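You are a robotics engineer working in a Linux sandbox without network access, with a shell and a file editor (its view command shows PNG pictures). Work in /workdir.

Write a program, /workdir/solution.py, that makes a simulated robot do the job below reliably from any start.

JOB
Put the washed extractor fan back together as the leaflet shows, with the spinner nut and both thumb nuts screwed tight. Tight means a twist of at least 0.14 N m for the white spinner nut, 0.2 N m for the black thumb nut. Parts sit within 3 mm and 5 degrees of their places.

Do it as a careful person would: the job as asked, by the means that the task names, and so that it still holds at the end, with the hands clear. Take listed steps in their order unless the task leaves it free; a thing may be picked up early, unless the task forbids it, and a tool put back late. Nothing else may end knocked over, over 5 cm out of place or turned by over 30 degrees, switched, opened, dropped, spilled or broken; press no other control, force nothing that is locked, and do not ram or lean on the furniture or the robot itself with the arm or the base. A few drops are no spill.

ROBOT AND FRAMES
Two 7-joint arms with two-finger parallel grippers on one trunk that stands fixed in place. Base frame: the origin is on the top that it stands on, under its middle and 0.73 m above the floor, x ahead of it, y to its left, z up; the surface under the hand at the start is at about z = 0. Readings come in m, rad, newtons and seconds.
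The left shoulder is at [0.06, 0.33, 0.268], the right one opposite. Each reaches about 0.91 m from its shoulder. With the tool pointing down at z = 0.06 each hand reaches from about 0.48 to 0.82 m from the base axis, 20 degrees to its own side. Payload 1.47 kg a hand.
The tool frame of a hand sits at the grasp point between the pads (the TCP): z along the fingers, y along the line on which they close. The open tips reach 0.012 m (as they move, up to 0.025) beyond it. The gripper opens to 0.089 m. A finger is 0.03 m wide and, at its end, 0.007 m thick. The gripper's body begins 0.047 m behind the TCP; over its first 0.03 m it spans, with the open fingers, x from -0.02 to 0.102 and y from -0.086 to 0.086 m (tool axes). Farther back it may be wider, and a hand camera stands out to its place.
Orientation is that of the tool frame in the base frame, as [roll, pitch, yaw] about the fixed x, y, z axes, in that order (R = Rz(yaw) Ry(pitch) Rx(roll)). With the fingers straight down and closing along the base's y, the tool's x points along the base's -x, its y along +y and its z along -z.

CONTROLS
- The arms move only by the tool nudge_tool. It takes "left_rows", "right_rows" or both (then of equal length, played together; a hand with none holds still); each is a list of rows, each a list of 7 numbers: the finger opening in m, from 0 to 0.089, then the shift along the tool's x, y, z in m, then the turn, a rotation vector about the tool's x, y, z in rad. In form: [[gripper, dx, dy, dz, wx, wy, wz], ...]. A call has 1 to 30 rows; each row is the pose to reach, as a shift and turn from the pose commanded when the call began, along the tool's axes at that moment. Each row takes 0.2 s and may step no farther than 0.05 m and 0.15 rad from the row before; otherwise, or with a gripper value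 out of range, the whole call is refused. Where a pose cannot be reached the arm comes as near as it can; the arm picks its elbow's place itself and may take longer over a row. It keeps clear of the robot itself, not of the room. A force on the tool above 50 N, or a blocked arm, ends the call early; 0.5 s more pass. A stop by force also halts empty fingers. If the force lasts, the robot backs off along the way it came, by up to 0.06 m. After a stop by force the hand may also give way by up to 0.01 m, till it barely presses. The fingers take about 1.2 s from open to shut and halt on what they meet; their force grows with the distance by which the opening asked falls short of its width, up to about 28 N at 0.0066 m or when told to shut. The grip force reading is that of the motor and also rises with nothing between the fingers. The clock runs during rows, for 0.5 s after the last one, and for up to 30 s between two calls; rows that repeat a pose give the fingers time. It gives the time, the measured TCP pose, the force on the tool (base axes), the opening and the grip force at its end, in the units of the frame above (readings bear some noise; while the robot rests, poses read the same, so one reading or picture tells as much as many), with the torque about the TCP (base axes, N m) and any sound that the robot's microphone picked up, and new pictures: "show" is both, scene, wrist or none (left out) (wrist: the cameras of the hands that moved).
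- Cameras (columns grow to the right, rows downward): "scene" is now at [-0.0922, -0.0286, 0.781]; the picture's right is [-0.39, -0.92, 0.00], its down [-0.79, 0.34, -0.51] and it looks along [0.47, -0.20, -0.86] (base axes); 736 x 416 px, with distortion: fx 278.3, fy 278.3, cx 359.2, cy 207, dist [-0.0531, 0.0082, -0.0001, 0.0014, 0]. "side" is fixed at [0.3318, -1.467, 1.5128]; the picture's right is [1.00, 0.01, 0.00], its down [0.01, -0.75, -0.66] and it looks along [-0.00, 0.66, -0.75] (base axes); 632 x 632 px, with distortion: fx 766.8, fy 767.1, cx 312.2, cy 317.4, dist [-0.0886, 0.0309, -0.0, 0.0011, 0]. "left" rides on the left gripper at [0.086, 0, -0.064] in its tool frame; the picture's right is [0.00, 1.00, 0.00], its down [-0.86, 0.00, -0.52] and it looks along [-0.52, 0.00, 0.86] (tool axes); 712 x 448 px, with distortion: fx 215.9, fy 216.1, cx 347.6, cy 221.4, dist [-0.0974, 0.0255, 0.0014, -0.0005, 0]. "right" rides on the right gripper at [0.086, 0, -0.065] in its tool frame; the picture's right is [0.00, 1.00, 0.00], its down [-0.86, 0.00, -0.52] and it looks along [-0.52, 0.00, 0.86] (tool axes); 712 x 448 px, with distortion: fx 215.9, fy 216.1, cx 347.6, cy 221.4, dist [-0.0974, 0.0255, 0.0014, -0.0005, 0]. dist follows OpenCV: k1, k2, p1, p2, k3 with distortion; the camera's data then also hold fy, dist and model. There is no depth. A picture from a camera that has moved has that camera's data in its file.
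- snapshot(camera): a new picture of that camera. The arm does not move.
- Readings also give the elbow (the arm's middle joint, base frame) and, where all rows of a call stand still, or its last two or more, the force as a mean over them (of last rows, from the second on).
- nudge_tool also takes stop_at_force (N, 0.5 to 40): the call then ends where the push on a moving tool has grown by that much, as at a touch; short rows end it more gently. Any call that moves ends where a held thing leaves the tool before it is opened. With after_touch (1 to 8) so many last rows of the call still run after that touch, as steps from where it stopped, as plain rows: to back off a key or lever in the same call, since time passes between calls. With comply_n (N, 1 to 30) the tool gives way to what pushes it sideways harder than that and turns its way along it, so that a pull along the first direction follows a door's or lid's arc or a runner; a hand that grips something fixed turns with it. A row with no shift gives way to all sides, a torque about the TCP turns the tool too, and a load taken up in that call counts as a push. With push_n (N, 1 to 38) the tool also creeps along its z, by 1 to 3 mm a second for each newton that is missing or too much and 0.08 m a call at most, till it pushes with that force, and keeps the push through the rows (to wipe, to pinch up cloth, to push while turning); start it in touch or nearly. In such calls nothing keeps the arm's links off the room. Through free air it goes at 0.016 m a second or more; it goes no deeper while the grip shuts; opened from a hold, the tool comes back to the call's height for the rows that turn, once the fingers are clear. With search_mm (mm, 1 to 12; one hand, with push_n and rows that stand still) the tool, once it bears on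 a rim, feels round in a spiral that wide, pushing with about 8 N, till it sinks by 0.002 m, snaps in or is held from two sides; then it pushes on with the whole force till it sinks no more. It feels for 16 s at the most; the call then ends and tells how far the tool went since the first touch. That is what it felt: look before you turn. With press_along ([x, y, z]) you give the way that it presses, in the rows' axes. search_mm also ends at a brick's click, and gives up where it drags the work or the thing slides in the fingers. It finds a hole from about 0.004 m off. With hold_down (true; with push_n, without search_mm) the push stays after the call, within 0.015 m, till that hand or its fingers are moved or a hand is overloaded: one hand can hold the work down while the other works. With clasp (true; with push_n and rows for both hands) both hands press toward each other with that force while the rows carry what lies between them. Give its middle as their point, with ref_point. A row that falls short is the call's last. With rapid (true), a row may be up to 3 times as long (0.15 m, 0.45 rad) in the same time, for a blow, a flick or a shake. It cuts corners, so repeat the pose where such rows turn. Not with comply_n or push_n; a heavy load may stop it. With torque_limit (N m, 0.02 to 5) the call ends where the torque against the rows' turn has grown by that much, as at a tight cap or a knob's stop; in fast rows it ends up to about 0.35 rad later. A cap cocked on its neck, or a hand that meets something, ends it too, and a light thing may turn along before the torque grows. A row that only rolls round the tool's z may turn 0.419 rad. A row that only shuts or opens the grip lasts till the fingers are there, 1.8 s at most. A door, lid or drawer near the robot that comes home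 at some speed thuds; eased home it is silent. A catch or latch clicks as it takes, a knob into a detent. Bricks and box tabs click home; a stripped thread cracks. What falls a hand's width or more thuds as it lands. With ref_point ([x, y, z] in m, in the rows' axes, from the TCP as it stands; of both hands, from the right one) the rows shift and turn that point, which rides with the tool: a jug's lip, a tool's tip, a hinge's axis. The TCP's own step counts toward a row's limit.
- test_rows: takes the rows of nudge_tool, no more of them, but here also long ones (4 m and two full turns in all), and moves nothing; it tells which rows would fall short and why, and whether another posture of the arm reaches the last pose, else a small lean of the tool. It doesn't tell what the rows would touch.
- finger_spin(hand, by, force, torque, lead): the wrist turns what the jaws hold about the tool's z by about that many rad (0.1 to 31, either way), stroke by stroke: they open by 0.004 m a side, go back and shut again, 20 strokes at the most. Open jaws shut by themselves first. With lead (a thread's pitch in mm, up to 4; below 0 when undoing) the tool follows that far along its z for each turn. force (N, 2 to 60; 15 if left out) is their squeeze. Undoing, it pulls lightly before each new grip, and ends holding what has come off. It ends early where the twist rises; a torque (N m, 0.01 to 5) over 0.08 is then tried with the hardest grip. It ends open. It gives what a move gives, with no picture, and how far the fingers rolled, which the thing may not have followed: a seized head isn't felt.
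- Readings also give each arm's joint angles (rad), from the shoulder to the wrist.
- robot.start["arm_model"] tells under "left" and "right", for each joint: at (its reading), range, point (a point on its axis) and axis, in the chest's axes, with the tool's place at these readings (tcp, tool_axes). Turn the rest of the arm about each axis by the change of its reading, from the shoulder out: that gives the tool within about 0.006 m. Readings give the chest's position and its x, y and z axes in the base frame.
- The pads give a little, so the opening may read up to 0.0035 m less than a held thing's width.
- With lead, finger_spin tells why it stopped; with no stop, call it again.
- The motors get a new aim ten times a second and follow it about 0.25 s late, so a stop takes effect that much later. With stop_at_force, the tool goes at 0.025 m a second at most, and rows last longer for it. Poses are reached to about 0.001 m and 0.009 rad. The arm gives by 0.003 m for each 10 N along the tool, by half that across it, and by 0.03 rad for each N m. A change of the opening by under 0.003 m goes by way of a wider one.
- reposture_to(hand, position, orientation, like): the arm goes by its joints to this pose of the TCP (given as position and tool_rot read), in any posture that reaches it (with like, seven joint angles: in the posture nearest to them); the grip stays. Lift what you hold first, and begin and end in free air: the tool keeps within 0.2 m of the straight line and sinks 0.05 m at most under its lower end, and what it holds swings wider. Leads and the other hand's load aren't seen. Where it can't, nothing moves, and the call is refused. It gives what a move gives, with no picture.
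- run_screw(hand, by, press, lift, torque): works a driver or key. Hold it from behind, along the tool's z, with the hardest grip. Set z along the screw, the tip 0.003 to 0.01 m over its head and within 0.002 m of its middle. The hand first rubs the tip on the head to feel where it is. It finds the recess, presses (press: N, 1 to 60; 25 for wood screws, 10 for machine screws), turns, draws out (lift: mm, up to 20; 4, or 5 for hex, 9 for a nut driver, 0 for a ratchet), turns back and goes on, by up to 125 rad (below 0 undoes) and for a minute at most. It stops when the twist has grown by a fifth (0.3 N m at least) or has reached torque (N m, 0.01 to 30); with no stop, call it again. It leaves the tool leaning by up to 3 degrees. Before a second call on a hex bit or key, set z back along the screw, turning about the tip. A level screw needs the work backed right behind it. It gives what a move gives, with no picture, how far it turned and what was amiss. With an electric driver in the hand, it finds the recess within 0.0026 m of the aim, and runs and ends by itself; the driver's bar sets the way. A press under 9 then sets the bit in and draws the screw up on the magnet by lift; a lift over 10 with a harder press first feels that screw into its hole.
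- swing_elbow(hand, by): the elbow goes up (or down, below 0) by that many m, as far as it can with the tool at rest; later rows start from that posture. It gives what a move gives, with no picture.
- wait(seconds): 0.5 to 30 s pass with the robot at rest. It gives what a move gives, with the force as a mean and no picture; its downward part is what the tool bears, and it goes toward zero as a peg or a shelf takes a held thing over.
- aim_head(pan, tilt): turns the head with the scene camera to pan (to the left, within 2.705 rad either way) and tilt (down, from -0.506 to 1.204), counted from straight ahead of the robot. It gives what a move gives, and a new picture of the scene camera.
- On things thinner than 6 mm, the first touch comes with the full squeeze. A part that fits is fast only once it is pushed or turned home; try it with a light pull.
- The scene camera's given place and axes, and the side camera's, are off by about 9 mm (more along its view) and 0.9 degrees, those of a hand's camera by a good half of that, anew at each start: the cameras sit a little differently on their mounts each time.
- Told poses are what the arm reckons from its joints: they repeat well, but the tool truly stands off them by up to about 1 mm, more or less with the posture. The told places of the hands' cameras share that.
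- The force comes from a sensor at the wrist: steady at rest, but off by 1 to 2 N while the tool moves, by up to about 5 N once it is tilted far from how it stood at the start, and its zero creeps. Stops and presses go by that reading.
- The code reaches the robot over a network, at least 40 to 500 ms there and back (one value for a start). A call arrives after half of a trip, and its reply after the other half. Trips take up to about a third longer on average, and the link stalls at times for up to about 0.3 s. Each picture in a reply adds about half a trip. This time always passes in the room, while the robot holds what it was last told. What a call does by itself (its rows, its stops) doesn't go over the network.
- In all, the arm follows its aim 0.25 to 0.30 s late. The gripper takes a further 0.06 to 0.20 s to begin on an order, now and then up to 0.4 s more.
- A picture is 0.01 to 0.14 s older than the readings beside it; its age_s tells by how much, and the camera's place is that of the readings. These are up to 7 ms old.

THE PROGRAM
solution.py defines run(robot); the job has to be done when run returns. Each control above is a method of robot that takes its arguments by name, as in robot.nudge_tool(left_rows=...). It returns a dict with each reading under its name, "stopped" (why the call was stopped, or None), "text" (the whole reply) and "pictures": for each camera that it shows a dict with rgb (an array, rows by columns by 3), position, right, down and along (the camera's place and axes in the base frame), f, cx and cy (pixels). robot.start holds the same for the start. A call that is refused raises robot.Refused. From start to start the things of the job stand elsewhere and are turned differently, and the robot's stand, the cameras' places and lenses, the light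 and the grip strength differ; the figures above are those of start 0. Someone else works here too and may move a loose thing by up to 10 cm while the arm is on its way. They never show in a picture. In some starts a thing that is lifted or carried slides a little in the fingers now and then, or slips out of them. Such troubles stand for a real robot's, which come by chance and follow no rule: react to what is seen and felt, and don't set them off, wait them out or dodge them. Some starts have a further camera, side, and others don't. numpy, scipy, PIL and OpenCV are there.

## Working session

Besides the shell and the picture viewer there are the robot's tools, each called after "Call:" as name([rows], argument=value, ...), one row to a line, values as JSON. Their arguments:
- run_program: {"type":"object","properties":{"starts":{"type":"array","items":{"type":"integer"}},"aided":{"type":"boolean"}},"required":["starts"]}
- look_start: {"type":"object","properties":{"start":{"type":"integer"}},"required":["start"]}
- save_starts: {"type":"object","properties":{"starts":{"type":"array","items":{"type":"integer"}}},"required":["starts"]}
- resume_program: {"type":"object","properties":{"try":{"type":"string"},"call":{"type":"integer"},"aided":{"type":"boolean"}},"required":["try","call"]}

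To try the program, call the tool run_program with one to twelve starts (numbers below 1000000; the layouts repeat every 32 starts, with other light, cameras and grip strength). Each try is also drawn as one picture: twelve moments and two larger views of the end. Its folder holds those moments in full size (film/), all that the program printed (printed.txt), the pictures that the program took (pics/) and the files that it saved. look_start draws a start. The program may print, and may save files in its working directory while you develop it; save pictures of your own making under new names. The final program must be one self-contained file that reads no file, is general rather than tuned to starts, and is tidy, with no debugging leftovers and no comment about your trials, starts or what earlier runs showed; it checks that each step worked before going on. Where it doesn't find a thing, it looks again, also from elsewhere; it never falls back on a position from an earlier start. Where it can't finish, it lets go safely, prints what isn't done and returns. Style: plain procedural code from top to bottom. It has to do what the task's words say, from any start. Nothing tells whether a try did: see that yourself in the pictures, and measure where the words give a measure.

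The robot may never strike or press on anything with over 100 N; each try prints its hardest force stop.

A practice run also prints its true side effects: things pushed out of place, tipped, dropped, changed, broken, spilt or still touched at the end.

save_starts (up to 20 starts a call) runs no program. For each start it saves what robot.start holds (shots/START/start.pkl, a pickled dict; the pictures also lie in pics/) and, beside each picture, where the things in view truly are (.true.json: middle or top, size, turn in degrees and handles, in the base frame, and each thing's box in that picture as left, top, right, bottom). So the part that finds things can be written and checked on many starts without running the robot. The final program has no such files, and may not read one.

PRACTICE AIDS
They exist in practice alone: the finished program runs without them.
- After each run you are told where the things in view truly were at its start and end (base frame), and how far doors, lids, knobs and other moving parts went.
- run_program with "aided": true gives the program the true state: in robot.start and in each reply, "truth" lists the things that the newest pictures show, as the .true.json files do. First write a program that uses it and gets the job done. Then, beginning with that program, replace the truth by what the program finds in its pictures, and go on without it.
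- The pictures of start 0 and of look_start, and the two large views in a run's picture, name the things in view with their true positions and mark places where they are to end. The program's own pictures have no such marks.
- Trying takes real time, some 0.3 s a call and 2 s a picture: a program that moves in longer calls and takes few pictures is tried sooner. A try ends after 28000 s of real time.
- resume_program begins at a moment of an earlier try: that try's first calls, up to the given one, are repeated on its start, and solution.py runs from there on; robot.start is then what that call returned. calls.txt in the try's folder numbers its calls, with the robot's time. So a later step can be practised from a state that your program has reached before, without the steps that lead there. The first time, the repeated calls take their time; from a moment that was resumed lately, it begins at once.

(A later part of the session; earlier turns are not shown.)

```bash
cd /workdir && cat src/40_find.py && cat src/main_full.py
```

```text
# ------------------------------------------------------------ finding things

FAN = SimpleNamespace(pose=None, outline=RIM, top=RIM_TOP)   # the frame with what is mounted on it
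TRAY = SimpleNamespace(pose=shift(x=9.0))                    # the tray with the rack of slats, far off till it is seen
SURVEYS = {}                             # the newest round of views of each hand
TAKEN = []                               # places from which a part was taken since then
HINTS = {name: [] for name in PARTS}     # places where a part was last seen, but did not get from there to its seat


def survey(robot, hand, radius=0.33, offset=0.0):
    """Takes a round of pictures of the table."""
    SURVEYS[hand] = []
    TAKEN.clear()
    for angle in np.arange(-2.0, 1.6, 0.5) if hand == "right" else np.arange(1.0, -1.3, -0.55):
        place = ARM_FOOT[hand] + radius * direction(angle + offset)
        go(robot, hand, pointing_down(*place, 0.27, angle + offset + SIDE[hand] * np.pi / 2), WIDE_OPEN)
        SURVEYS[hand].append(look(robot, hand))


def spot_frame(views, known):
    """The frame's pose, turned as it is known to be or with its pocket where the pictures show it."""
    _, pose, views = search(views, RIM[::3], (0.35, 0.0), (0.25, 0.5), 0.0, np.arange(-0.8, 0.8, 0.06), 0.004)[0]
    pose, _ = refine(views[:1], RIM, pose, RAISED, (8, 5, 3, 1.5))
    quarters = [pose @ turn(z=k * np.pi / 2) for k in range(4)]
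    if known is None:
        pose = max(quarters, key=lambda one: max(refine([view], POCKET, one, FLAT, (4, 2))[1] for view in views))
    else:
        pose = max(quarters, key=lambda one: one[:2, 0] @ known[:2, 0])
    return upright(*pose[:2, 3], 0, yaw_of(pose))


def track_tray(views):
    """Finds the tray in the views: where it was, or anywhere on the right side of the table."""
    pose, share = refine(views[:1], TRAY_RIM, TRAY.pose, FLAT, (6, 3, 2, 1.5))
    if share < 0.6:
        _, pose, views = search(views, TRAY_RIM[::2], (0.3, -0.35), (0.2, 0.35), 0.0, np.arange(-0.6, 0.6, 0.05), 0.005)[0]
        pose, share = refine(views[:1], TRAY_RIM, pose, FLAT, (6, 3, 2, 1.5))
    dbg("  tray", mm(pose), round(share, 2))
    if share >= 0.6:
        TRAY.pose = pose


def floor_under(place):
    return TRAY_FLOOR * (abs(apply(np.linalg.inv(TRAY.pose), [*place[:2], 0])[:2]) < TRAY_HALF).all()


def calibrate(robot, hand):
    """Looks over the table, finds the frame and, by it, the true place of the hand's camera."""
    for radius, offset in ((0.33, 0.0), (0.30, -0.2), (0.36, -0.1)):
        survey(robot, hand, radius, offset)
        rim = spot_frame(SURVEYS[hand], FAN.pose)
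        views = []
        for x, y, height, heading in ((0, -0.07, 0.19, -1.57), (0.06, -0.05, 0.15, -0.3), (0.08, 0, 0.22, 0),
                                      (0.06, 0.05, 0.15, 0.3), (0, 0.07, 0.19, 1.57)):
            go(robot, hand, camera_over(rim[:2, 3] + [x, y], height, heading), WIDE_OPEN, 0.15)
            views.append(look(robot, hand))
        rim = solve_mount(views, rim)
        if rim is not None:
            FAN.pose = rim
            dbg("frame", hand, mm(rim), mm6(MOUNT[hand]))
            if hand == "right":
                track_tray(SURVEYS[hand])
            return
    raise Stuck(f"the {hand} hand's camera does not find the frame")


def lies_loose(pose):
    """Whether a place is clear of the frame and of the arms' feet."""
    on_frame = abs(apply(np.linalg.inv(FAN.pose), pose[:3, 3])[:2]).max() < RIM_OUTER + 0.005
    return not on_frame and min(bearing(hand, pose[:3, 3])[1] for hand in HANDS) > 0.075


def likely_places(part):
    """Where the survey shows something like the part, best first."""
    middle = (0.28, 0.36 * SIDE[part.hand])
    finds = []
    for score, pose, views in search(SURVEYS[part.hand], part.rough, middle, (0.38, 0.5), part.floor,
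                                     part.yaws, 0.003, 12):
        gone = [(abs((np.linalg.inv(pose) @ place)[:2, 3]) < np.maximum(part.size[:2], 0.012)).all() for place in TAKEN]
        if lies_loose(pose) and not any(gone):
            pose, share = refine(views, part.outline, pose, RAISED, (3, 1.5, 1.5))
            finds.append((score + 0.5 * share, pose))
    finds.sort(key=lambda find: -find[0])
    dbg("likely", part.name, [(round(s, 2), mm(p)[:2].tolist()) for s, p in finds[:4]])
    return [pose for merit, pose in finds[:4] if merit > 0.6]


def overlook(robot, hand, place):
    """A view of a place and its surroundings from above."""
    angle, radius = bearing(hand, place)
    heading = angle + SIDE[hand] * np.pi / 2
    camera = ARM_FOOT[hand] + max(radius, 0.24) * direction(angle) + 0.045 * direction(heading)
    pose = camera_over(camera, TRAVEL_HEIGHT, heading)
    if abs(LAST[hand + "_joint angles"][2]) > 0.9:
        reposture(robot, hand, pose)
    go(robot, hand, pose, WIDE_OPEN)
    view = look(robot, hand)
    if hand == "right":
        track_tray([view])
    return view


def shows_bright(view, pose):
    """Whether the top of a standing slat is clearly brighter than the picture as a whole, as a tray's rim is not."""
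    top = project(view, apply(pose, grid(np.linspace(-0.06, 0.06, 13), [0], [SLAT_TOP])))
    return np.median(sample(view["image"], top[None])[..., 1]) > 1.2 * np.median(view["image"][..., 1])


def spot(view, part, hint):
    """The pose of such a part near the hint, or None."""
    finds = []
    for score, pose, _ in search([view], part.rough, hint[:2, 3], 0.12, part.floor, part.yaws, count=8):
        if score < 0.3 or not lies_loose(pose):
            continue
        black = part.name in ("collar", "thumb nut")
        pose, share = refine([view], part.outline, pose, FLAT if black else RAISED)
        least = 0.55
        if black:
            least = max(least, refine([view], THUMB_NUT if part.name == "collar" else COLLAR, pose)[1])
        elif part.name == "slat":
            least = 0.62 if part is FALLEN_SLAT or shows_bright(view, pose) else 1.0
            least -= 0.22 * (part is FALLEN_SLAT and score > 0.7)   # it may lie aslant on the rack
            score -= 0.4 * any(abs((np.linalg.inv(place) @ pose)[1, 3]) < 0.008 for place in HINTS["slat"])
        dbg("  spot", part.name, round(score, 2), mm(pose), round(share, 2), round(least, 2), "fallen" * (part is FALLEN_SLAT))
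        if share > least and abs(pose[2, 3] - part.floor) < (0.012 if part.name == "slat" else 0.025):
            finds.append((score + share - apart(pose, hint), pose))
    return max(finds, key=lambda find: find[0])[1] if finds else None


def look_over(robot, part, places):
    """Looks at places till one shows such a part; gives the part, its pose and the view, or None."""
    for place in places:
        view = overlook(robot, part.hand, place[:3, 3])
        pose = spot(view, part, place)
        if pose is not None:
            return part, pose, view
    return None


def locate(robot, part):
    """Finds a loose part: where it was last seen, where the survey showed it, or by a new survey."""
    for fresh in (None, (0.30, -0.25), (0.38, -0.1)):
        if fresh:
            survey(robot, part.hand, *fresh)
        for kind in [part, FALLEN_SLAT] if part.name == "slat" else [part]:
            find = look_over(robot, kind, HINTS[part.name][:-3:-1])
            if not find and (fresh or kind is part):
                find = look_over(robot, kind, likely_places(kind))
            if find:
                return find
    raise Stuck(f"the {part.name} is not to be found")


# ------------------------------------------------------------------- the job

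STEPS = (   # the parts in the order of the leaflet, each with its seat in the frame's axes
    [("collar", upright(0, 0, MOTOR_TOP)),
     ("propeller", upright(0, 0, COLLAR_TOP)),
     ("spinner nut", upright(0, 0, HUB_TOP, NUT_HEADING)),
     ("oil trap", upright(POCKET_X, 0, POCKET_FLOOR, np.pi / 2)),
     ("panel", upright(0, 0, RIM_TOP))]
    + [("slat", upright(slot * SLOT_PITCH, 0, RIM_TOP + PLATE_TOP, -np.pi / 2)) for slot in range(3, -4, -1)]
    + [("clamp bar", upright(0, y, RIM_TOP + RAIL_TOP)) for y in (-STUD_Y, STUD_Y)]
    + [("thumb nut", upright(0, y, RIM_TOP + RAIL_TOP + BAR_TOP, NUT_HEADING)) for y in (-STUD_Y, STUD_Y)])


def stand_down(robot, hand):
    """Puts back what a hand still holds and takes the hand out of the way."""
    try:
        if holding(hand):
            set_down(robot, hand)
        park(robot, hand)
    except (Trouble, robot.Refused) as trouble:
        print(f"The {hand} hand is not clear: {trouble}")


RESUME = None   # DEV
UNTIL = 99   # DEV
NOSPIN = False   # DEV
FORCE = []   # DEV
DEV_SKIP = True   # DEV
CK = [1, 2, 3, 4, 6, 7, 8, 9, 10, 11, 12, 13, 15, 16, 18, 19]   # DEV
def run(robot):
    robot = _Proxy(robot)   # DEV
    LAST.update(robot.start)
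    for hand in HANDS:
        ARM[hand].update(aim=tool_of(hand), gap=WIDE_OPEN)
    if RESUME: restore(robot, f'{RESUME[0]}/ck_{RESUME[1]}')   # DEV
    for done, (name, seat) in enumerate(STEPS):
        if RESUME and CK[done] < RESUME[1] or CK[done] > UNTIL: continue   # DEV
        checkpoint(str(CK[done]))   # DEV
        try:
            install(robot, name, seat)
        except (Stuck, robot.Refused) as reason:
            if DEV_SKIP and isinstance(reason, Stuck) and name != "panel" and not held_part(): print("SKIPPED", reason); dbg("SKIPPED", reason); continue   # DEV
            print(f"Stopped: {reason}. Not fitted: {', '.join(name for name, _ in STEPS[done:])}.")
            break
    else:
        print("The fan is put together and its three nuts are tight.")
    checkpoint("20")   # DEV
    for hand in sorted(HANDS, key=holding, reverse=True):
        stand_down(robot, hand)
```

```bash
cd /workdir && cat src/60_fit.py && cat src/debug.py
```

```text
# ------------------------------------------------------------------- fitting

def track(view, part=None, pose=None):
    """Fits the fan, as far as a part does not hide it, to a view; tells whether it is where it was."""
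    outline = FAN.outline
    if part:
        outline = outline[~hidden_by(part, pose, camera_of(view)[:3, 3], apply(FAN.pose, outline[:, :3]))]
    seen, share = refine([view], outline, FAN.pose)
    dbg("  track", mm(seen), round(share, 2), len(outline), "truth", tr("frame"))
    there = share > (0.25 if apart(seen, FAN.pose) < 0.002 else 0.4)
    if there:
        FAN.pose = seen
    return there


def seek_fan(robot, part, held, seat):
    """Looks for the fan from high up, where it has been moved."""
    hand = part.hand
    for x, y in ((0.0, -0.12), (-0.05, 0.0), (0.05, -0.2)):
        go(robot, hand, upright(*FAN.pose[:2, 3] + [x, y], 0.24, yaw_of(seat)) @ np.linalg.inv(held))
        view = look(robot, hand)
        yaws = yaw_of(FAN.pose) + np.arange(-0.6, 0.6, 0.03)
        old, FAN.pose = FAN.pose, search([view], FAN.outline[::2], FAN.pose[:2, 3], 0.13, 0.0, yaws)[0][1]
        if track(view, part, view["tool"] @ held):
            return
        FAN.pose = old
    raise Trouble("the fan is not to be found")


def slat_in_hand(view, held):
    """How a slat lies in the fingers, by its sides and by where its cream colour ends."""
    view = {**view, "gap": 0.012}   # its far part shows between the fingers
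    pose, share = refine([view], SLAT_SIDES, view["tool"] @ held, (0, 0.003, 0, 0, 0, 0.003), (6, 3, 2))
    xs = np.arange(0.068, 0.108, 0.00025)
    colours = sample(view["image"], project(view, apply(pose, grid(xs, [-0.001, 0, 0.001], [TAB_TOP])))[None])
    colours = colours.reshape(3, -1, 3).mean(0)
    steps = np.convolve(colours @ CREAM / (colours.mean(1) + 60), np.repeat([-1, 1], 14), "valid") / 14
    pose = pose @ shift(xs[steps.argmax() + 14] - 0.088)
    dbg("  in hand", mm6(np.linalg.inv(view["tool"] @ held) @ pose), round(share, 2), "step", round(steps.max(), 3), "nominal", mm(view["tool"] @ held), "truth", tr("slat", pose))
    return np.linalg.inv(view["tool"]) @ pose if steps.max() > 0.05 else held


def in_hand(view, part, held):
    """How the part really lies in the fingers."""
    if part.name == "slat":
        return slat_in_hand(view, held)
    pivot = np.linalg.inv(held) @ shift(z=TIP - 0.005)
    least = find_edges(view, part.outline, view["tool"] @ held, 2)["seen"]
    swings = [(0, 0)]
    if part.play[4]:
        swings += [(roll, pitch) for roll in {0, 4 * part.play[3]} for pitch in np.arange(-0.15, 0.16, 0.05)]
    fits = []
    for roll, pitch in swings:
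        for x in np.arange(-0.012, 0.0121, 0.003):
            start = view["tool"] @ held @ pivot @ shift(x) @ turn(roll, pitch) @ np.linalg.inv(pivot)
            pose, share = refine([view], part.outline, start, part.play, (6, 3, 1.5, 1.5), pivot, least)
            slid = as_step(np.linalg.inv(view["tool"] @ held @ pivot) @ pose @ pivot)
            fits.append((share - 6 * np.linalg.norm(slid[:3]) - 0.8 * abs(slid[4]), share, slid))
        merit, share, slid = max(fits, key=lambda fit: fit[0])
        if merit > 0.7 and np.linalg.norm(slid[:3]) < 0.003 and abs(slid[4]) < 0.03:
            break
    dbg("  in hand", mm6(from_step(slid)), round(share, 2), "nominal", mm(view["tool"] @ held), "truth", tr(part.name, view["tool"] @ held), "gap", gap_of(part.hand))
    if part.turns > 2 and abs(slid[0]) < 0.004:   # the fingers hide so much of a round part that a small slide is unsure
        slid[0] *= 0.3
    return held @ pivot @ from_step(slid) @ np.linalg.inv(pivot) if share > 0.45 else held


def bring_over(robot, part, seat):
    """Carries a part to above its seat and has a look at both."""
    arm = ARM[part.hand]
    aside = shift(y=-np.copysign(1, seat[1, 3]) * part.aside, z=part.entry + 0.018 + abs(part.aside) / 3)
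    for _ in range(3):
        go(robot, part.hand, FAN.pose @ aside @ seat @ np.linalg.inv(arm["held"]))
        expect_held(part)
        view = look(robot, part.hand)
        arm["held"] = in_hand(view, part, arm["held"])
        if track(view, part, view["tool"] @ arm["held"]):
            return
        seek_fan(robot, part, arm["held"], seat)
    raise Trouble("the fan does not stay put")


def settle(robot, hand, tool, points):
    """Works the tool to a pose as closely as the joints allow, judged at the given points of it."""
    play(robot, hand, line(ARM[hand]["aim"], tool, 0.015))
    for _ in range(2):
        if np.linalg.norm((apply(tool, points) - apply(tool_of(hand), points))[:, :2], axis=1).max() < 0.0008:
            break
        play(robot, hand, [ARM[hand]["aim"] @ from_step(0.6 * as_step(np.linalg.inv(tool_of(hand)) @ tool))])


def lower_into(robot, part, seat):
    """Lowers a part, feeling for the way where it catches; tells whether it came near enough to its seat."""
    hand, held = part.hand, ARM[part.hand]["held"]
    home = part.thread + 0.002

    def above():
        return (tool_of(hand) @ held)[2, 3] - seat[2, 3]

    def descend(force):
        feel_to(robot, hand, shift(z=-above() - 0.002) @ ARM[hand]["aim"], force)
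        dbg("  lowered", round(above() * 1000, 1), status(hand))
        expect_held(part)

    def press(rows, **options):
        down = [float(v) for v in -ARM[hand]["aim"][2, :3]]
        play(robot, hand, [ARM[hand]["aim"]] * rows, press_along=down, **options)
        dbg("  searched" if "search_mm" in options else "  pushed", round(above() * 1000, 1), status(hand))
        expect_held(part)

    settle(robot, hand, shift(z=part.entry + 0.008) @ seat @ np.linalg.inv(held),
           apply(held, np.outer([1, -1], part.end)))
    descend(3.0)
    unsure = part.name == "slat" and not ARM[hand]["gauged"]   # one that has slid down may be home already
    for spiral in (None,) if unsure else (2.0, 3.5, None):
        before = np.inf
        while home < above() < before - 0.0015:
            before = above()
            press(6, push_n=4)
            if home + 0.006 < above() < before - 0.0015:
                descend(5.0)
        if above() <= max(home, 0.004):
            return True
        if spiral:
            press(3, push_n=6, search_mm=spiral)
    return False


def start_thread(robot, part, seat):
    """Gives a nut its first turn and tries it with a light pull; gives the TCP's place for spinning it."""
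    hand, held = part.hand, ARM[part.hand]["held"]
    axis = shift(*(seat[:2, 3] + (tool_of(hand) @ held)[:2, 3]) / 2)
    play(robot, hand, [axis @ turn(z=-0.125 * k) @ np.linalg.inv(axis) @ ARM[hand]["aim"] for k in range(1, 17)],
         push_n=3)
    dbg("  turned", mm(tool_of(hand) @ held), status(hand))
    caught = feel_to(robot, hand, shift(z=0.004) @ ARM[hand]["aim"], 2.5)
    dbg("  pulled", mm(tool_of(hand) @ held), status(hand))
    if not caught:
        raise Trouble(f"the {part.name} has not caught its thread")
    return np.r_[axis[:2, 3], seat[2, 3] + part.spin_at + TIP]


def wind_back(robot, part, place, heading):
    """Lets go of a nut and rolls back toward a heading, with the fingers too close for the bar's grips to meet them."""
    hand = part.hand
    grip(robot, hand, part.width + 0.0065)
    way = twist_of(hand, ARM[hand]["aim"]) - twist_of(hand, upright(*place, heading))
    roll(robot, hand, np.clip(way, -STROKE, STROKE))
    settle(robot, hand, pointing_down(*place, yaw_of(ARM[hand]["aim"])), np.zeros((1, 3)))


def screw_down(robot, part, place):
    """Runs a started nut down with a light grip and tightens it till the twist has twice risen to the torque.

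    Tells how far it was run down.
    """
    hand = part.hand
    turned, snug, tight = 0.0, False, 0
    if NOSPIN and part.name == "thumb nut": return 99   # DEV
    for _ in range(40):
        if snug:
            wind_back(robot, part, place, yaw_of(FAN.pose) + 0.5)
            LAST.update(robot.finger_spin(hand=hand, by=1.0, force=15, torque=part.torque, lead=0.01))
            ARM[hand].update(aim=tool_of(hand), gap=gap_of(hand))
            dbg("  spun", status(hand), went())
            snug = "rose to the torque" in str(LAST["stopped"])
            tight = tight + 1 if snug else 0
            if tight == 2:
                return turned
        else:
            wind_back(robot, part, place, bearing(hand, place)[0] + STROKE / 2)
            dbg("  back", status(hand))
            grip(robot, hand, part.width - 0.0035)
            dbg("  grip", status(hand))
            before = twist_of(hand, tool_of(hand))
            stop = roll(robot, hand, min(before + STROKE / 2, STROKE), torque_limit=0.07)
            turned += before - twist_of(hand, tool_of(hand))
            dbg("  stroke", round(turned, 2), status(hand), went()[:150])
            snug = stop is not None or turned > 42
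    raise Stuck(f"the {part.name} does not come tight")


def height_over_seat(view, part, place):
    """How high over its seat a view shows a part."""
    leeway = (0, 0, 0.01, 0, 0, 0) if part.turns > 2 else (0.0005, 0.0003, 0.01, 0.03 * (part.name != "slat"), 0.03, 0.003)
    least = find_edges(view, part.outline, place, 2)["seen"]
    fits = [refine([view], part.outline, shift(z=z) @ place, leeway, least=least) for z in (0.0, 0.007, 0.014)]
    pose, share = max(fits, key=lambda fit: fit[1] - 20 * abs(fit[0][2, 3] - place[2, 3]))
    dbg("  check", [(round((p[2, 3] - place[2, 3]) * 1000, 1), round(s, 2)) for p, s in fits], "truth", tr(part.name, pose))
    return pose[2, 3] - place[2, 3] if share > 0.4 else 0.0


def check_seat(robot, part, seat):
    """Draws the hand back from a part that it has let go, and tells how high over its seat that lies."""
    hand = part.hand
    over = lifted(ARM[hand]["aim"], max(tool_of(hand)[2, 3] + 0.04, 0.13))
    go(robot, hand, shift(x=0.06 * (part.name == "slat")) @ over, height=over[2, 3])
    view = look(robot, hand)
    if part.name != "panel":
        track(view, part, FAN.pose @ seat)
    return height_over_seat(view, part, FAN.pose @ seat)


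def note_fitted(part, seat):
    """Adds a part on top of the frame to the outline by which the fan is tracked."""
    if seat[2, 3] >= RIM_TOP:
        covered = hidden_by(part, seat, apply(seat, [0, 0, 9.0]), FAN.outline[:, :3] * [1, 1, 0])
        added = placed(part.outline[::2 if part.name == "slat" else 1], *seat[:3, 3], yaw_of(seat))
        FAN.outline, FAN.top = np.vstack([FAN.outline[~covered], added]), 0.118


def gauge_slat(robot, hand):
    """Rests the held slat on the panel's margin to feel how far it has slid out of the fingers."""
    held = ARM[hand]["held"]
    margin = FAN.pose @ upright(0.1, 0, RIM_TOP + PLATE_TOP, -np.pi / 2)
    go(robot, hand, shift(z=0.025) @ margin @ np.linalg.inv(held))
    feel_to(robot, hand, shift(z=-0.008) @ margin @ np.linalg.inv(held), 3.0)
    pose = tool_of(hand) @ held
    ARM[hand].update(gauged=True, held=np.linalg.inv(tool_of(hand)) @ shift(z=margin[2, 3] - pose[2, 3]) @ pose)
    dbg("  gauged", round((margin[2, 3] - pose[2, 3]) * 1000, 1), status(hand))


def fit(robot, part, seat, may_retake):
    """Fits the held part and lets go; one that then shows too high is taken again. Tells whether it is in place."""
    bring_over(robot, part, seat)
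    place = FAN.pose @ seat
    lowered = lower_into(robot, part, place)
    if part.thread:
        turned = screw_down(robot, part, start_thread(robot, part, place))
        if check_seat(robot, part, seat) > 0.003 and turned < 20:
            raise Stuck(f"the {part.name} has jammed above its seat")
        return True
    if not lowered:
        raise Trouble(f"the {part.name} does not go into its place")
    grip(robot, part.hand, part.release)
    height = check_seat(robot, part, seat)
    if FORCE and FORCE[0] == "retake " + part.name: height = 0.0041; FORCE.pop(0)   # DEV
    if height < 0.004:
        return True
    if not may_retake:
        print(f"In doubt: the {part.name} felt home, but looks {height * 1000:.0f} mm high")
        return True
    place = shift(z=height) @ FAN.pose @ seat
    hold = hold_of(part, *part.holds[0])
    go(robot, part.hand, shift(z=0.038) @ place @ hold, part.opening)
    take(robot, part, place, hold)
    return False


def install(robot, name, seat):
    """Fetches a part and fits it at a seat that is given in the frame's axes."""
    _tag[0] = name   # DEV
    failures = retakes = 0
    for _ in range(20):
        part = held_part()
        try:
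            dbg("INSTALL", name, _, part and part.hand)
            if part is None:
                failures = 0
                fetch(robot, PARTS[name])
                if FORCE and FORCE[0][0] == "drop" and FORCE[0][1] == name: force_drop(robot, *FORCE.pop(0)[2:])   # DEV
            elif failures > 1 and (part is FALLEN_SLAT or name != "slat") or badly_held(part):
                set_down(robot, part.hand)
            elif part is FALLEN_SLAT:
                pass_to_left(robot)
            elif failures and name == "slat":
                failures = 0
                gauge_slat(robot, part.hand)
            elif fit(robot, part, seat, retakes < 2):
                HINTS[name].pop()
                return note_fitted(part, seat)
            else:
                retakes += 1
        except Trouble as trouble:
            print(f"{trouble}; trying again")
            dbg("TROUBLE", trouble, status(PARTS[name].hand))
            if "slipped" in str(trouble): dbg("  then", look(robot, PARTS[name].hand) and "", tr(name))   # DEV
            failures += 1
    raise Stuck(f"the {name} is not in place")


import pickle as _pk, time as _tm, copy as _cp
np.set_printoptions(suppress=True, linewidth=200)
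_views = []
_look = look
def look(robot, hand):
    v = _look(robot, hand)
    _views.append({**{k: x for k, x in v.items() if k != 'image'}, 'mount': MOUNT.get(hand, np.eye(4)).copy(), 't': LAST['time_s'], 'tag': _tag[0], 'call': _count[0]})
    _pk.dump(_views, open('views.pkl', 'wb'))
    return v
_tag = ['']
_count = [0]
_truth = {}
_log = open('log.txt', 'w')
def dbg(*a):
    print(f"[{LAST.get('time_s', 0):.0f} c{_count[0]} v{len(_views) - 1}]", *a, file=_log, flush=True)
def mm(T):
    return np.round(np.r_[T[:3, 3] * 1000, np.degrees(yaw_of(T))], 1)
def mm6(T):
    s = as_step(T)
    return np.round(np.r_[s[:3] * 1000, np.degrees(s[3:])], 1)
def truth(name):
    return [t for t in _truth.get('now', []) if name in t['name']]
def status(hand):
    return (f"{mm(tool_of(hand))} F{np.round(LAST[hand + '_ft_force'], 1)} M{np.round(LAST[hand + '_moment'], 2)} "
            f"gap {gap_of(hand) * 1000:.1f} grip {LAST[hand + '_grip_force']} stop {str(LAST.get('stopped'))[:60]}")
class _Proxy:
    def __init__(self, robot):
        self._r = robot; self.start = robot.start; self.Refused = robot.Refused
        self._calls = open('calls_full.txt', 'w')
        _truth['now'] = robot.start.get('truth', [])
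    def __getattr__(self, name):
        def call(**kw):
            try:
                out = getattr(self._r, name)(**kw)
            except self.Refused as e:
                print(_count[0], name, 'REFUSED', e, kw, file=self._calls, flush=True); raise
            _count[0] += 1
            if out.get('truth'): _truth['now'] = out['truth']
            short = {k: (f'{len(v)} rows, last {np.round(v[-1], 4)}' if k.endswith('_rows') else v) for k, v in kw.items()}
            print('##', _count[0], name, short, '\n', out.get('text', '') if name != 'snapshot' else '', file=self._calls, flush=True)
            return out
        return call
def checkpoint(name, **more):
    _pk.dump({'MOUNT': MOUNT, 'ARM': ARM, 'JOB': globals().get('JOB', {}), 'FAN': vars(FAN), 'TAKEN': TAKEN, 'TRAY': TRAY.pose, 'HINTS': HINTS, 'SURVEYS': {h: [{**v, 'image': v['image'].astype(np.float16)} for v in vs] for h, vs in SURVEYS.items()}, 'count': _count[0], 'LAST': {k: v for k, v in LAST.items() if k != 'pictures'}, **more}, open(f'ck_{name}.pkl', 'wb'))
    dbg('checkpoint', name)
def restore(robot, path):
    import glob
    s = _pk.load(open(glob.glob('/workdir/runs/' + path + '.pkl')[0], 'rb'))
    MOUNT.update({h: m for h, m in s['MOUNT'].items() if not np.array_equal(m, np.eye(4))}); ARM.update({h: {'gauged': False, **a} for h, a in s['ARM'].items()}); globals().setdefault('JOB', {}).update(s['JOB']); _count[0] = s['count']
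    vars(FAN).update(s['FAN']); TAKEN.extend(s['TAKEN']); SURVEYS.update({h: [{**v, 'image': v['image'].astype(np.float32)} for v in vs] for h, vs in s['SURVEYS'].items()})
    LAST.update(s['LAST']); LAST.update(robot.start); HINTS.update(s.get('HINTS', {}))
    if 'TRAY' in s: TRAY.pose = s['TRAY']
    elif 'right' in SURVEYS: track_tray(SURVEYS['right'])
    return s
def tr(name, pose=None):
    key = {'spinner nut': 'spinner', 'clamp bar': 'bar', 'thumb nut': 'thumb', 'oil trap': 'oil'}.get(name, name)
    T = truth(key)
    if pose is not None and T: T = [min(T, key=lambda t: np.linalg.norm(np.array(t['centre']) - pose[:3, 3]))]
    return [([round(c * 1000) for c in t['centre'][:2]], [round(c * 1000) for c in t['foot_top_z']], t['yaw'] + 90, t['tilt']) for t in T]
def went():
    skip = ('time_s', 'left_', 'right_', 'chest', 'head pan', 'right joints', 'left joints')
    return ' | '.join(l for l in LAST['text'].split('\n') if not l.startswith(skip))
def force_drop(robot, offset, height, push, yaw=0.0):
    hand = held_part().hand
    pose = shift(*offset, height) @ ARM[hand]['source'] @ turn(z=yaw)
    go(robot, hand, pose @ np.linalg.inv(ARM[hand]['held']))
    grip(robot, hand, 0.05); play(robot, hand, [shift(z=0.006) @ ARM[hand]['aim']])
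    play(robot, hand, line(ARM[hand]['aim'], ARM[hand]['aim'] @ shift(y=push), 0.04)); rise(robot, hand)
    dbg('FORCED DROP', look(robot, hand) and '', tr(ARM[hand]['part'].name, pose))
```

```bash
cd /workdir && cat src/20_vision.py && cat tools/t_plan.py tools/off.py tools/sub.py tools/full.sh tools/final.sh tools/lg.sh
```

```text
# ------------------------------------------------------------------- cameras

def make_view(picture, hand, tool, gap):
    told = np.eye(4)
    told[:3, :3] = np.array([picture["right"], picture["down"], picture["along"]]).T
    told[:3, :3] = Rotation.from_matrix(told[:3, :3]).as_matrix()
    told[:3, 3] = picture["position"]
    image = cv2.GaussianBlur(picture["rgb"].astype(np.float32), (0, 0), 0.6)
    lens = (picture["f"], picture.get("fy", picture["f"]), picture["cx"], picture["cy"],
            *picture.get("dist", np.zeros(5)))
    return {"image": image, "told": told, "lens": lens, "hand": hand, "tool": tool, "gap": gap}


MOUNT = {}   # from the told pose of a hand's camera to its true one, once that is known


def camera_of(view):
    return view["told"] @ MOUNT.get(view["hand"], np.eye(4))


def project(view, points):
    camera = camera_of(view)
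    local = (points - camera[:3, 3]) @ camera[:3, :3]
    depth = np.maximum(local[..., 2], 1e-3)
    x, y = np.clip(local[..., 0] / depth, -9, 9), np.clip(local[..., 1] / depth, -9, 9)
    fx, fy, cx, cy, k1, k2, p1, p2, k3 = view["lens"]
    r = x * x + y * y
    gain = 1 + r * (k1 + r * (k2 + r * k3))
    return np.stack([fx * (x * gain + 2 * p1 * x * y + p2 * (r + 2 * x * x)) + cx,
                     fy * (y * gain + p1 * (r + 2 * y * y) + 2 * p2 * x * y) + cy], -1)


def in_sight(view, points, margin=0.003):
    """Which points lie in the picture and are not hidden by the hand."""
    pixels = project(view, points)
    rows, columns = view["image"].shape[:2]
    seen = ((pixels > 3) & (pixels < [columns - 4, rows - 4])).all(-1)
    back = np.linalg.inv(view["tool"])
    eye = apply(back, camera_of(view)[:3, 3])
    local = apply(back, points)
    tip = TIP if view["gap"] < 0.05 else 0.018
    for x in (0.016, 0.0, -0.016):
        share = (eye[0] - x) / np.maximum(eye[0] - local[..., 0], 1e-6)
        y = abs(eye[1] + share * (local[..., 1] - eye[1])) - view["gap"] / 2
        z = eye[2] + share * (local[..., 2] - eye[2])
        thick = np.interp(z, [-0.03, -0.012, 0.008, 0.012], [0.06, 0.013, 0.013, 0.007])
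        finger = (z < tip + margin) & (y > -margin) & (y < thick + margin)
        seen &= ~((share < 1) & (finger | (z < -0.03) & (y > 0) | (z < -0.06)))
    return seen


def hidden_by(part, pose, eye, points):
    """Which points a part hides from an eye."""
    back = np.linalg.inv(pose)
    eye, points = apply(back, eye), apply(back, points)
    hidden = np.zeros(len(points), bool)
    for z in np.linspace(0, part.size[2], 4):
        share = (eye[2] - z) / (eye[2] - points[:, 2:])
        hidden |= (abs(eye + share * (points - eye))[:, :2] < part.size[:2] + 0.002).all(1) & (share[:, 0] < 1.01)
    return hidden


def sample(image, pixels):
    pixels = pixels.astype(np.float32)
    return cv2.remap(image, pixels[..., 0], pixels[..., 1], cv2.INTER_CUBIC,
                     borderMode=cv2.BORDER_REPLICATE)


def plan_view(view, middle, half, z, step):
    """The picture laid onto a level plane: its colours, what is in sight, and the places."""
    counts = np.round(np.broadcast_to(half, 2) / step)
    xs, ys = (middle[i] + step * np.arange(-counts[i], counts[i] + 1) for i in (0, 1))
    places = np.stack([*np.meshgrid(xs, ys, indexing="ij"), np.full((len(xs), len(ys)), z)], -1)
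    return sample(view["image"], project(view, places)), in_sight(view, places), places


# ---------------------------------------------------------- fitting outlines

def find_edges(view, outline, pose, reach):
    """The strongest edge within reach (pixels) across each point of the outline."""
    eye = apply(np.linalg.inv(pose), camera_of(view)[:3, 3]) - outline[:, :3]
    lean = (eye[:, :2] * outline[:, 3:5]).sum(1) / np.maximum(eye[:, 2], 1e-3)
    points = apply(pose, outline[:, :3])
    seen = in_sight(view, points) & (lean > outline[:, 8]) & (lean <= outline[:, 9])
    pixels = project(view, points)
    across = outline[:, 3:5] @ pose[:3, :2].T
    along = project(view, points + 1e-4 * np.cross(across, pose[:3, 2])) - pixels
    normals = np.c_[-along[:, 1], along[:, 0]]
    normals /= np.linalg.norm(normals, axis=1, keepdims=True) + 1e-12
    normals *= np.sign((normals * (project(view, points + 1e-4 * across) - pixels)).sum(1))[:, None]
    offsets = np.arange(-reach - 1, reach + 1.01, 0.5)
    profile = sample(view["image"], pixels[:, None] + offsets[:, None] * normals[:, None])
    drop = profile[:, :-2] - profile[:, 2:]
    strength = np.where(outline[:, 5:8].any(1)[:, None], (drop * outline[:, None, 5:8]).sum(2),
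                        np.sqrt((drop ** 2).mean(2)))
    best = (strength * (1 - 0.3 * (offsets[1:-1] / reach) ** 2))[:, 1:-1].argmax(1) + 1
    before, peak, after = (strength[np.arange(len(best)), best + k] for k in (-1, 0, 1))
    between = 0.25 * (before - after) / np.minimum(before - 2 * peak + after, -1e-6)
    found = seen & (peak > 2.0 + 0.02 * profile.mean((1, 2))) & (abs(between) < 0.6)
    inside = profile[np.arange(len(best)), np.maximum(best - 1, 0)]
    found &= (outline[:, 5:8] != ORANGE).any(1) | (inside @ ORANGE > 0.45 * inside.mean(1))
    return {"pixels": (pixels + normals * (offsets[best + 1] + between)[:, None])[found],
            "normals": normals[found], "rows": outline[found], "seen": seen.sum()}


def edge_errors(view, pose, edges, glare):
    """How far the edges lie outside the outline; glare widens bright things a little."""
    expected = project(view, apply(pose, edges["rows"][:, :3]))
    return ((edges["pixels"] - expected) * edges["normals"]).sum(1) - glare * edges["rows"][:, 5:8].sum(1)


def refine(views, outline, pose, leeway=FLAT, reaches=(5, 3, 1.5, 1.5), pivot=np.eye(4), least=0):
    """Fits an outline to the edges; leeway is the doubt along and about the pivot's axes.

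    Gives the pose and the share of the outline in sight, counted as so many
    points at least, that agrees with it in the worst of the views.
    """
    leeway, unpivot = np.array(leeway, float), np.linalg.inv(pivot)
    amounts = np.zeros(7)

    def moved(values):
        return pose @ pivot @ from_step(values[:6] * leeway) @ unpivot

    def errors(values):
        return [edge_errors(view, moved(values), found, 0.4 * np.tanh(0.2 * values[6]))
                for view, found in zip(views, edges)]

    for reach in reaches:
        edges = [find_edges(view, outline, moved(amounts), reach) for view in views]
        amounts = least_squares(lambda values: np.concatenate(errors(values) + [0.2 * values]), amounts,
                                loss="cauchy", f_scale=reach / 4, max_nfev=12).x
    shares = [(abs(error) < 0.7).sum() / max(found["seen"], 0.25 * len(outline), least)
              for error, found in zip(errors(amounts), edges)]
    return moved(amounts), min(shares)


def match(view, outline, middle, half, z, yaws, step):
    """How well an outline at height z matches the picture at each place of a grid, and at what yaw."""
    pad = int(np.linalg.norm(outline[:, :2], axis=1).max() / step) + 2
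    eye = camera_of(view)[:3, 3]
    layers = []
    for level, *tint in np.unique(outline[outline[:, 5:8].any(1)][:, [2, 5, 6, 7]], axis=0):
        colours, seen, places = plan_view(view, middle, np.add(half, pad * step), z + level, step)
        colours = cv2.GaussianBlur(colours, (0, 0), 0.7)
        slope = np.stack(np.gradient(-colours @ np.float32(tint)), -1) * seen[..., None]
        slope /= np.linalg.norm(slope, axis=2, keepdims=True) + 1.0 + 0.025 * abs(colours.mean(2, keepdims=True))
        lean = np.float32((eye[:2] - places[..., :2]) / (eye[2] - z - level))
        slope *= (np.linalg.norm(lean, axis=2) < 1.5)[..., None]
        layers.append((outline[(outline[:, [2, 5, 6, 7]] == [level, *tint]).all(1)],
                       cv2.split(cv2.GaussianBlur(slope, (0, 0), 0.6)), cv2.split(lean)))
    places = places[pad:-pad, pad:-pad, :2]
    best, best_yaw = np.full(places.shape[:2], -1.0), np.zeros(places.shape[:2])
    for yaw in yaws:
        spin = turn(z=yaw)[:2, :2].T
        score, count = np.zeros(best.shape, np.float32), 0.01
        for rows, slope, lean in layers:
            for (i, j), (a, b), (low, high) in zip(np.round(rows[:, :2] @ spin / step).astype(int) + pad,
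                                                   np.float32(rows[:, 3:5] @ spin), rows[:, 8:]):
                window = np.s_[i:i + best.shape[0], j:j + best.shape[1]]
                shows = 1
                if (low, high) != ALWAYS:
                    toward = a * lean[0][window] + b * lean[1][window]
                    shows = (toward > low) & (toward <= high)
                score += shows * (a * slope[0][window] + b * slope[1][window])
                count = count + shows
        score /= count
        best_yaw[score > best] = yaw
        best = np.maximum(best, score)
    return best, best_yaw, places


def search(views, outline, middle, half, z, yaws, step=0.002, count=1):
    """The best places for an outline: each with its score, its pose and the views that show it best."""
    scores, turns, places = zip(*(match(view, outline, middle, half, z, yaws, step) for view in views))
    scores = np.array(scores)
    ranked = np.sort(scores, axis=0)[-2:]
    total = 0.65 * ranked[-1] + 0.35 * ranked[0]
    finds = []
    for _ in range(count):
        i, j = np.unravel_index(total.argmax(), total.shape)
        order = [k for k in np.argsort(-scores[:, i, j])[:2] if scores[k, i, j] >= min(0.7 * ranked[-1, i, j], ranked[-1, i, j])]
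        finds.append((total[i, j], upright(*places[0][i, j], z, turns[order[0]][i, j]), [views[k] for k in order]))
        total[np.linalg.norm(places[0] - places[0][i, j], axis=2) < 0.015] = -1
    return finds


def solve_mount(views, rim):
    """Finds how a camera sits on its mount from views of the frame's rim."""
    hand = views[0]["hand"]
    used, edges = [], []
    for view in views:
        guesses = [search([view], RIM[::2], rim[:2, 3], 0.04, z, yaw_of(rim) + np.arange(-0.06, 0.07, 0.03))[0]
                   for z in (-0.016, -0.008, 0.0, 0.008, 0.016)]
        pose, share = refine([view], RIM, max(guesses, key=lambda guess: guess[0])[1], FREE)
        if share > 0.5:
            used.append(view)
            edges.append(find_edges(view, RIM, pose, 1.5))
    if len(used) < len(views) - 1:
        return None

    def errors(values):
        MOUNT[hand] = from_step(values[:6] * 0.01)
        pose = rim @ upright(*values[6:8] * 0.01, 0, values[8] * 0.01)
        return np.concatenate([edge_errors(view, pose, found, 0.1 * values[9])
                               for view, found in zip(used, edges)] + [0.3 * values[:6]])

    values = np.zeros(10)
    for scale in (3.0, 0.3):
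        values = least_squares(errors, values, loss="soft_l1", f_scale=scale).x
    if np.median(abs(errors(values))) > 0.6:
        del MOUNT[hand]
        return None
    return rim @ upright(*values[6:8] * 0.01, 0, values[8] * 0.01)
exec(open('/workdir/tools/off.py').read())
import re,time
def within_reach(*a): return True
def dbg(*a):
    if 'spot' not in a[0]: print('    ',*a)
run,name=sys.argv[1:3]
V=load_run(run); L=open(f'/workdir/runs/{run}/log.txt').read()
n=np.array(re.search(r'frame right \[([^\]]*)\]',L)[1].split(),float); FAN.pose=upright(*n[:3]/1000,np.radians(n[3]))
MOUNT['right']=V[14]['mount']; track_tray(V[:8])
done=[]
for m in re.finditer(r'v(\d+)\]\s+spot '+name+r' \S+ \[([^\]]*)\] (\S+)',L):
    if float(m[3])<.6: continue
    n=np.array(m[2].split(),float); p=upright(*n[:3]/1000,np.radians(n[3])); v=V[int(m[1])]
    if any(apart(p,q)<.005 for q in done): continue
    done.append(p); track_tray([v]); t=time.time()
    try: plan_grasp(None,PARTS[name],p,v)
    except Trouble as e: print('   ',mm(p),e)
    print('     t',round(time.time()-t,1))
import glob,json,pickle,numpy as np,cv2,sys,os
np.set_printoptions(suppress=True,linewidth=200)
exec(''.join(open(f).read() for f in sorted(glob.glob('/workdir/src/[0-9]*.py'))))
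def dbg(*a): print(*a)
def mm6(T): return np.round(as_step(T)*[1000,1000,1000,57.3,57.3,57.3],1)
def mm(T): return np.round(np.r_[T[:3,3]*1000,np.degrees(yaw_of(T))],1)
def load_run(d):
    d=sorted(glob.glob(f'/workdir/runs/{d}*'))[0]
    V=pickle.load(open(d+'/views.pkl','rb'))
    fs=[f for f in sorted(glob.glob(d+'/pics/*.json'),key=lambda f:int(os.path.basename(f).split('_')[0])) if ('left' in f or 'right' in f) and 'true' not in f]
    J=[(f,json.load(open(f))) for f in fs]
    k=0
    for v in V:
        while not(v['hand'] in os.path.basename(J[k][0]) and np.allclose(J[k][1]['position'],v['told'][:3,3],atol=2e-5)): k+=1
        v['file']=J[k][0].replace('.json','.png'); k+=1
        v['rgb']=cv2.imread(v['file'])[:,:,::-1].copy()
        v['image']=cv2.GaussianBlur(v['rgb'].astype(np.float32),(0,0),0.6)
        MOUNT[v['hand']]=v['mount']
    return V
def true_things(start):
    th={}
    for f in glob.glob(f'/workdir/shots/{start%32}/pics/*.true.json'):
        for t in json.load(open(f))['things']: th[(t['name'],tuple(t['centre']))]=t
    return list(th.values())
def save(name,rgb): cv2.imwrite(name,np.ascontiguousarray(np.clip(rgb,0,255).astype(np.uint8)[:,:,::-1]))
def tile(ims,cols):
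    H=max(i.shape[0] for i in ims);W=max(i.shape[1] for i in ims)
    ims=[cv2.copyMakeBorder(np.clip(i,0,255).astype(np.uint8),0,H-i.shape[0],0,W-i.shape[1],0) for i in ims]
    while len(ims)%cols: ims.append(ims[0]*0)
    return np.vstack([np.hstack(ims[i:i+cols]) for i in range(0,len(ims),cols)])
def draw(v,outline=None,pose=None,sc=1.0,text=None,im=None):
    if im is None: im=cv2.resize(v['rgb'],None,fx=sc,fy=sc,interpolation=cv2.INTER_CUBIC if sc>=1 else cv2.INTER_AREA)
    if outline is not None:
        P=apply(pose,outline[:,:3]); uv=(project(v,P)+.5)*sc-.5; ok=in_sight(v,P)
        for (a,b),o in zip(uv,ok):
            if abs(a)<5000 and abs(b)<5000: cv2.circle(im,(int(round(a)),int(round(b))),0 if sc<2 else 1,(255,0,0) if o else (0,0,255),-1)
    if text is not None: cv2.putText(im,str(text),(3,14),0,0.5,(255,255,0),1)
    return im
FORCE=[]
def tr(*a): return ""
def tri(obs):
    "obs: [(view,(u,v))]"
    r=least_squares(lambda p: np.concatenate([project(v,p)-np.array(uv) for v,uv in obs]),np.r_[camera_of(obs[0][0])[:2,3],0.0])
    return np.round(r.x*1000,1),np.round(abs(r.fun).max(),1)
def onz(v,uv,z):
    r=least_squares(lambda p: project(v,np.r_[p,z])-np.array(uv),camera_of(v)[:2,3]); return np.round(r.x*1000,1)
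def sub(f,a,b):
    f='/workdir/src/'+f; s=open(f).read(); assert s.count(a)==1,(f,a,s.count(a)); open(f,'w').write(s.replace(a,b))
def setfn(f,name,new):
    import re
    f='/workdir/src/'+f; s=open(f).read(); i=s.index('def '+name+'('); m=re.search(r'\n\n\n(?=\S)',s[i:]); j=i+m.start() if m else len(s.rstrip('\n'))
    open(f,'w').write(s[:i]+new.strip('\n')+s[j:])
#!/bin/bash
# full.sh [RUN STEP [UNTIL [FORCE]]]
cd /workdir
if [ -n "$1" ]; then sed "s/^RESUME = None/RESUME = ('$1', $2)/; s/^UNTIL = 99/UNTIL = ${3:-99}/; s/^FORCE = \[\]/FORCE = [$4]/" src/main_full.py > /tmp/_m.py; grep "checkpoint $2\$" runs/$1/log.txt; else cp src/main_full.py /tmp/_m.py; fi
tools/build.sh /tmp/_m.py
#!/bin/bash
# builds the tidy solution.py
cd /workdir
cat src/[0-9]*.py src/main_full.py | grep -v -E '^\s*dbg\(|# DEV$' > solution.py
python3 -c "import ast;ast.parse(open('solution.py').read())" && grep -n -E 'dbg|_tag|FORCE|NOSPIN|checkpoint|mm6?\(|\btr\(|status\(' solution.py; wc -l solution.py
#!/bin/bash
d=/workdir/runs/$1
grep -v 'checkpoint\|likely\|  spot\|  tray\|INSTALL.* 1 \(right\|left\)$' $d/log.txt | sed 's/np.float64//g; s/stop stopped in row/stop/; s/(right hand)//g; s/(left hand)//g; s/the [a-z]* tool went since the first touch//; s/| stopped.*//; s/: the force on the tool chang.*/force/; s/ stop None//g; s/ grip [0-9.]*//g; s/ M\[[^]]*\]//g; s/  */ /g; s/\[ /[/g; s/ \]/]/g; s/, /,/g' | cut -c1-${2:-220}; cat $d/printed.txt
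```

```bash
cd /workdir && cat tools/t_probe2.py; cat src/main_probe.py; ls runs | tail -30; cat tools/t_check2.py tools/t_inhand.py
```

```text
exec(open('/workdir/tools/off.py').read())
import re,collections
D=[]
for run,rs,g in (('036',np.linspace(0.135, 0.06, 26),.089),('037',np.linspace(0.14, 0.065, 26),None)):
  rs=np.r_[.3,.25,.2,.16,rs]
  for f in glob.glob(f'runs/{run}*/probe.jsonl'):
    for l in open(f):
        d=json.loads(l)
        m=re.search(r'\(row (\d+): ([^;]*); short by ([\d.]+) m and ([\d.]+)',d['text'])
        if not m or int(m[1])<6 or 'body' not in m[2]: continue
        d['r']=rs[int(m[1])-1]+float(m[3])*0+.0015; d['short']=float(m[3])
        if g: d['gap']=g
        D.append(d)
def tool(d,r): return shift(*(ARM_FOOT["right"] + r * direction(d['az'])), d['z']) @ turn(z=d['az'] + d['way']) @ turn(y=d['lean']) @ turn(z=d['psi'] - d['way']) @ DOWN @ shift(z=-TIP)
for d in D:
    T=tool(d,d['r']); rr=lambda P: np.linalg.norm(apply(T,P)[:,:2]-ARM_FOOT['right'],axis=1).min()*1000
    d['f']=rr(finger_points(d['gap'])); d['b']=rr(body_points(d['gap'])); d['c']=rr(CAMERA_POINTS); d['e']=elbow_room('right',T)*1000
if __name__=='__main__':
  for g in (0,.04,.089):
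    S=[d for d in D if d['gap']==g]
    m=np.array([min(d['f'],d['b'],d['c']) for d in S]); print(g,len(S),np.percentile(m,[0,5,25,50,75,95,100]).round())
  for d in sorted([d for d in D if d['gap']<.05 and d['z']<.03],key=lambda d:(d['gap'],abs(d['psi'])))[::6]:
    print(*[round(d[k],2) if k not in('z','gap') else d[k] for k in('gap','z','lean','az','psi','way')],'r',round(d['r']*1000),'f b c e',*[round(d[k]) for k in 'fbce'])

def run(robot):
    import json
    LAST.update(robot.start)
    for hand in HANDS:
        ARM[hand].update(aim=tool_of(hand), gap=WIDE_OPEN)
    rng = np.random.default_rng(int(abs(sum(robot.start["left_position"])) * 1e5))
    park(robot, "left")
    out = open("probe.jsonl", "w")
    for az0, gap in ((-0.8, 0.0), (-0.8, 0.04), (0.9, 0.04), (0.9, 0.0)):
        go(robot, "right", pointing_down(*(ARM_FOOT["right"] + 0.3 * direction(az0)), 0.2, az0), gap)
        grip(robot, "right", gap)
        for n in range(100):
            az = az0 + rng.uniform(-0.7, 0.4)
            psi = rng.choice([rng.uniform(-0.8, 0.8), rng.uniform(-2.6, 2.6)])
            way = rng.uniform(-0.6, 0.6)
            lean = rng.uniform(0.3, 0.9)
            z = rng.choice([0.01, 0.01, 0.025, 0.045, 0.07])
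            R = turn(z=az + way) @ turn(y=lean) @ turn(z=psi - way) @ DOWN
            at = lambda r, z=z: shift(*(ARM_FOOT["right"] + r * direction(az)), z) @ R @ shift(z=-TIP)
            rs = np.linspace(0.14, 0.065, 26)
            first = line(ARM["right"]["aim"], at(0.25, 0.1), 9, 9)
            whole = as_step(np.linalg.inv(ARM["right"]["aim"]) @ at(0.25, 0.1))
            poses = [ARM["right"]["aim"] @ from_step(whole * 0.5), at(0.25, 0.1), at(0.2), at(0.16)] + [at(r) for r in rs]
            try:
                reply = robot.test_rows(right_rows=rows_for("right", poses, gap))
            except robot.Refused as e:
                print("refused", e); continue
            print(json.dumps(dict(az=az, psi=psi, way=way, lean=lean, z=z, gap=gap, text=reply["text"] if isinstance(reply, dict) else reply, keys=list(reply)[:3])), file=out, flush=True)
033_start35
033_start64
033_start69
033_start71
033_start76
033_start78
033_start82
033_start83
033_start84
033_start87
033_start95
034_start95
035_start101
035_start102
035_start113
035_start115
035_start116
035_start122
035_start61
035_start71
035_start72
035_start76
035_start78
035_start82
036_start12
036_start14
036_start19
036_start3
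037_start12
037_start14
exec(open('/workdir/tools/off.py').read())
import re
SEATS={'slat':[upright(k*SLOT_PITCH,0,RIM_TOP+PLATE_TOP,-np.pi/2) for k in range(-3,4)],'clamp bar':[upright(0,y,RIM_TOP+RAIL_TOP) for y in(-STUD_Y,STUD_Y)],'panel':[upright(0,0,RIM_TOP)],'oil trap':[upright(POCKET_X,0,POCKET_FLOOR,np.pi/2)]}
for run in sys.argv[1:]:
    V=load_run(run); fan=None; out=[]
    for l in open(f'/workdir/runs/{run}/log.txt'):
        l=l.replace('np.float64','')
        m=re.search(r'track \[([^\]]*)\] (\S+)',l)
        if m and float(m[2])>.4: n=np.array(m[1].split(),float); fan=upright(*n[:3]/1000,np.radians(n[3]))
        m=re.search(r'v(\d+)\]\s+check .* truth \[\(\[(\S+), (\S+)\], \[(\S+), (\S+)\]',l)
        if not m or V[int(m[1])]['tag'] not in SEATS: continue
        v=V[int(m[1])]; MOUNT[v['hand']]=v['mount']; part=PARTS[v['tag']]
        place=min((fan@s for s in SEATS[part.name]),key=lambda p:np.hypot(p[0,3]-int(m[2])/1000,p[1,3]-int(m[3])/1000))
        leeway = (0.0005, 0.0003, 0.01, 0.03 * (part.name != "slat"), 0.03, 0.003)
        if part.name=='slat': leeway=(0,0,.01,0,.1,0)
        least = find_edges(v, part.outline, place, 2)["seen"]
        fits = [refine([v], part.outline, shift(z=z) @ place, leeway, least=least) for z in (0.0, 0.007, 0.014)]
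        pose, share = max(fits, key=lambda fit: fit[1] - 20 * abs(fit[0][2, 3] - place[2, 3]))
        e=(apply(pose,np.outer([1,-1],part.end))[:,2]-place[2,3])*1000
        out.append(f"{part.name[-4:]} {e[0]:.1f},{e[1]:.1f} {share:.2f}"+('' if int(m[5])-part.size[2]*1000-place[2,3]*1000<(2.5 if part.name!='clamp bar' else 14) or part.name=='panel' else ' BAD'))
    print(run,' | '.join(out),flush=True)
exec(open('/workdir/tools/off.py').read())
import re,time
def tr(*a): return ''
def gap_of(h): return 0
def dbg(*a): global last; last=a
SL="slat"
rng=np.random.default_rng(0)
names=sys.argv[1].split(',')
for run in sys.argv[2:]:
    V=load_run(run); print(run)
    for l in open(f'/workdir/runs/{run}/log.txt'):
        m=re.match(r'\[\d+ c\d+ v(\d+)\]\s+in hand.*nominal \[([^\]]*)\] truth (.*) gap',l)
        if not m: continue
        v=V[int(m[1])]; MOUNT[v['hand']]=v['mount']; part=PARTS[v['tag']]
        if not any(n in part.name for n in names): continue
        n=np.array(m[2].split(),float); P=upright(*n[:3]/1000,np.radians(n[3]))
        held=np.linalg.inv(v['tool'])@P
        s0=in_hand(v,part,held); out=f"{m[1]} {v['tag']} {last[1]} {last[2]} {last[3]} {last[4:7] if part.name==SL else str()} |"
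        pivot=np.linalg.inv(s0) @ shift(z=TIP - 0.005)
        for k in range(3):
            d=from_step([rng.uniform(-.011,.011),0,rng.uniform(-.003,.003)*(part.turns==2),0,rng.uniform(-.13,.13)*(part.turns==2),0])
            s=in_hand(v,part,s0@pivot@d@np.linalg.inv(pivot)); out+=f" {mm6(np.linalg.inv(s0@pivot)@s@pivot)[[0,2,4]]} {last[2]} {last[3]}"
        print(out)
```

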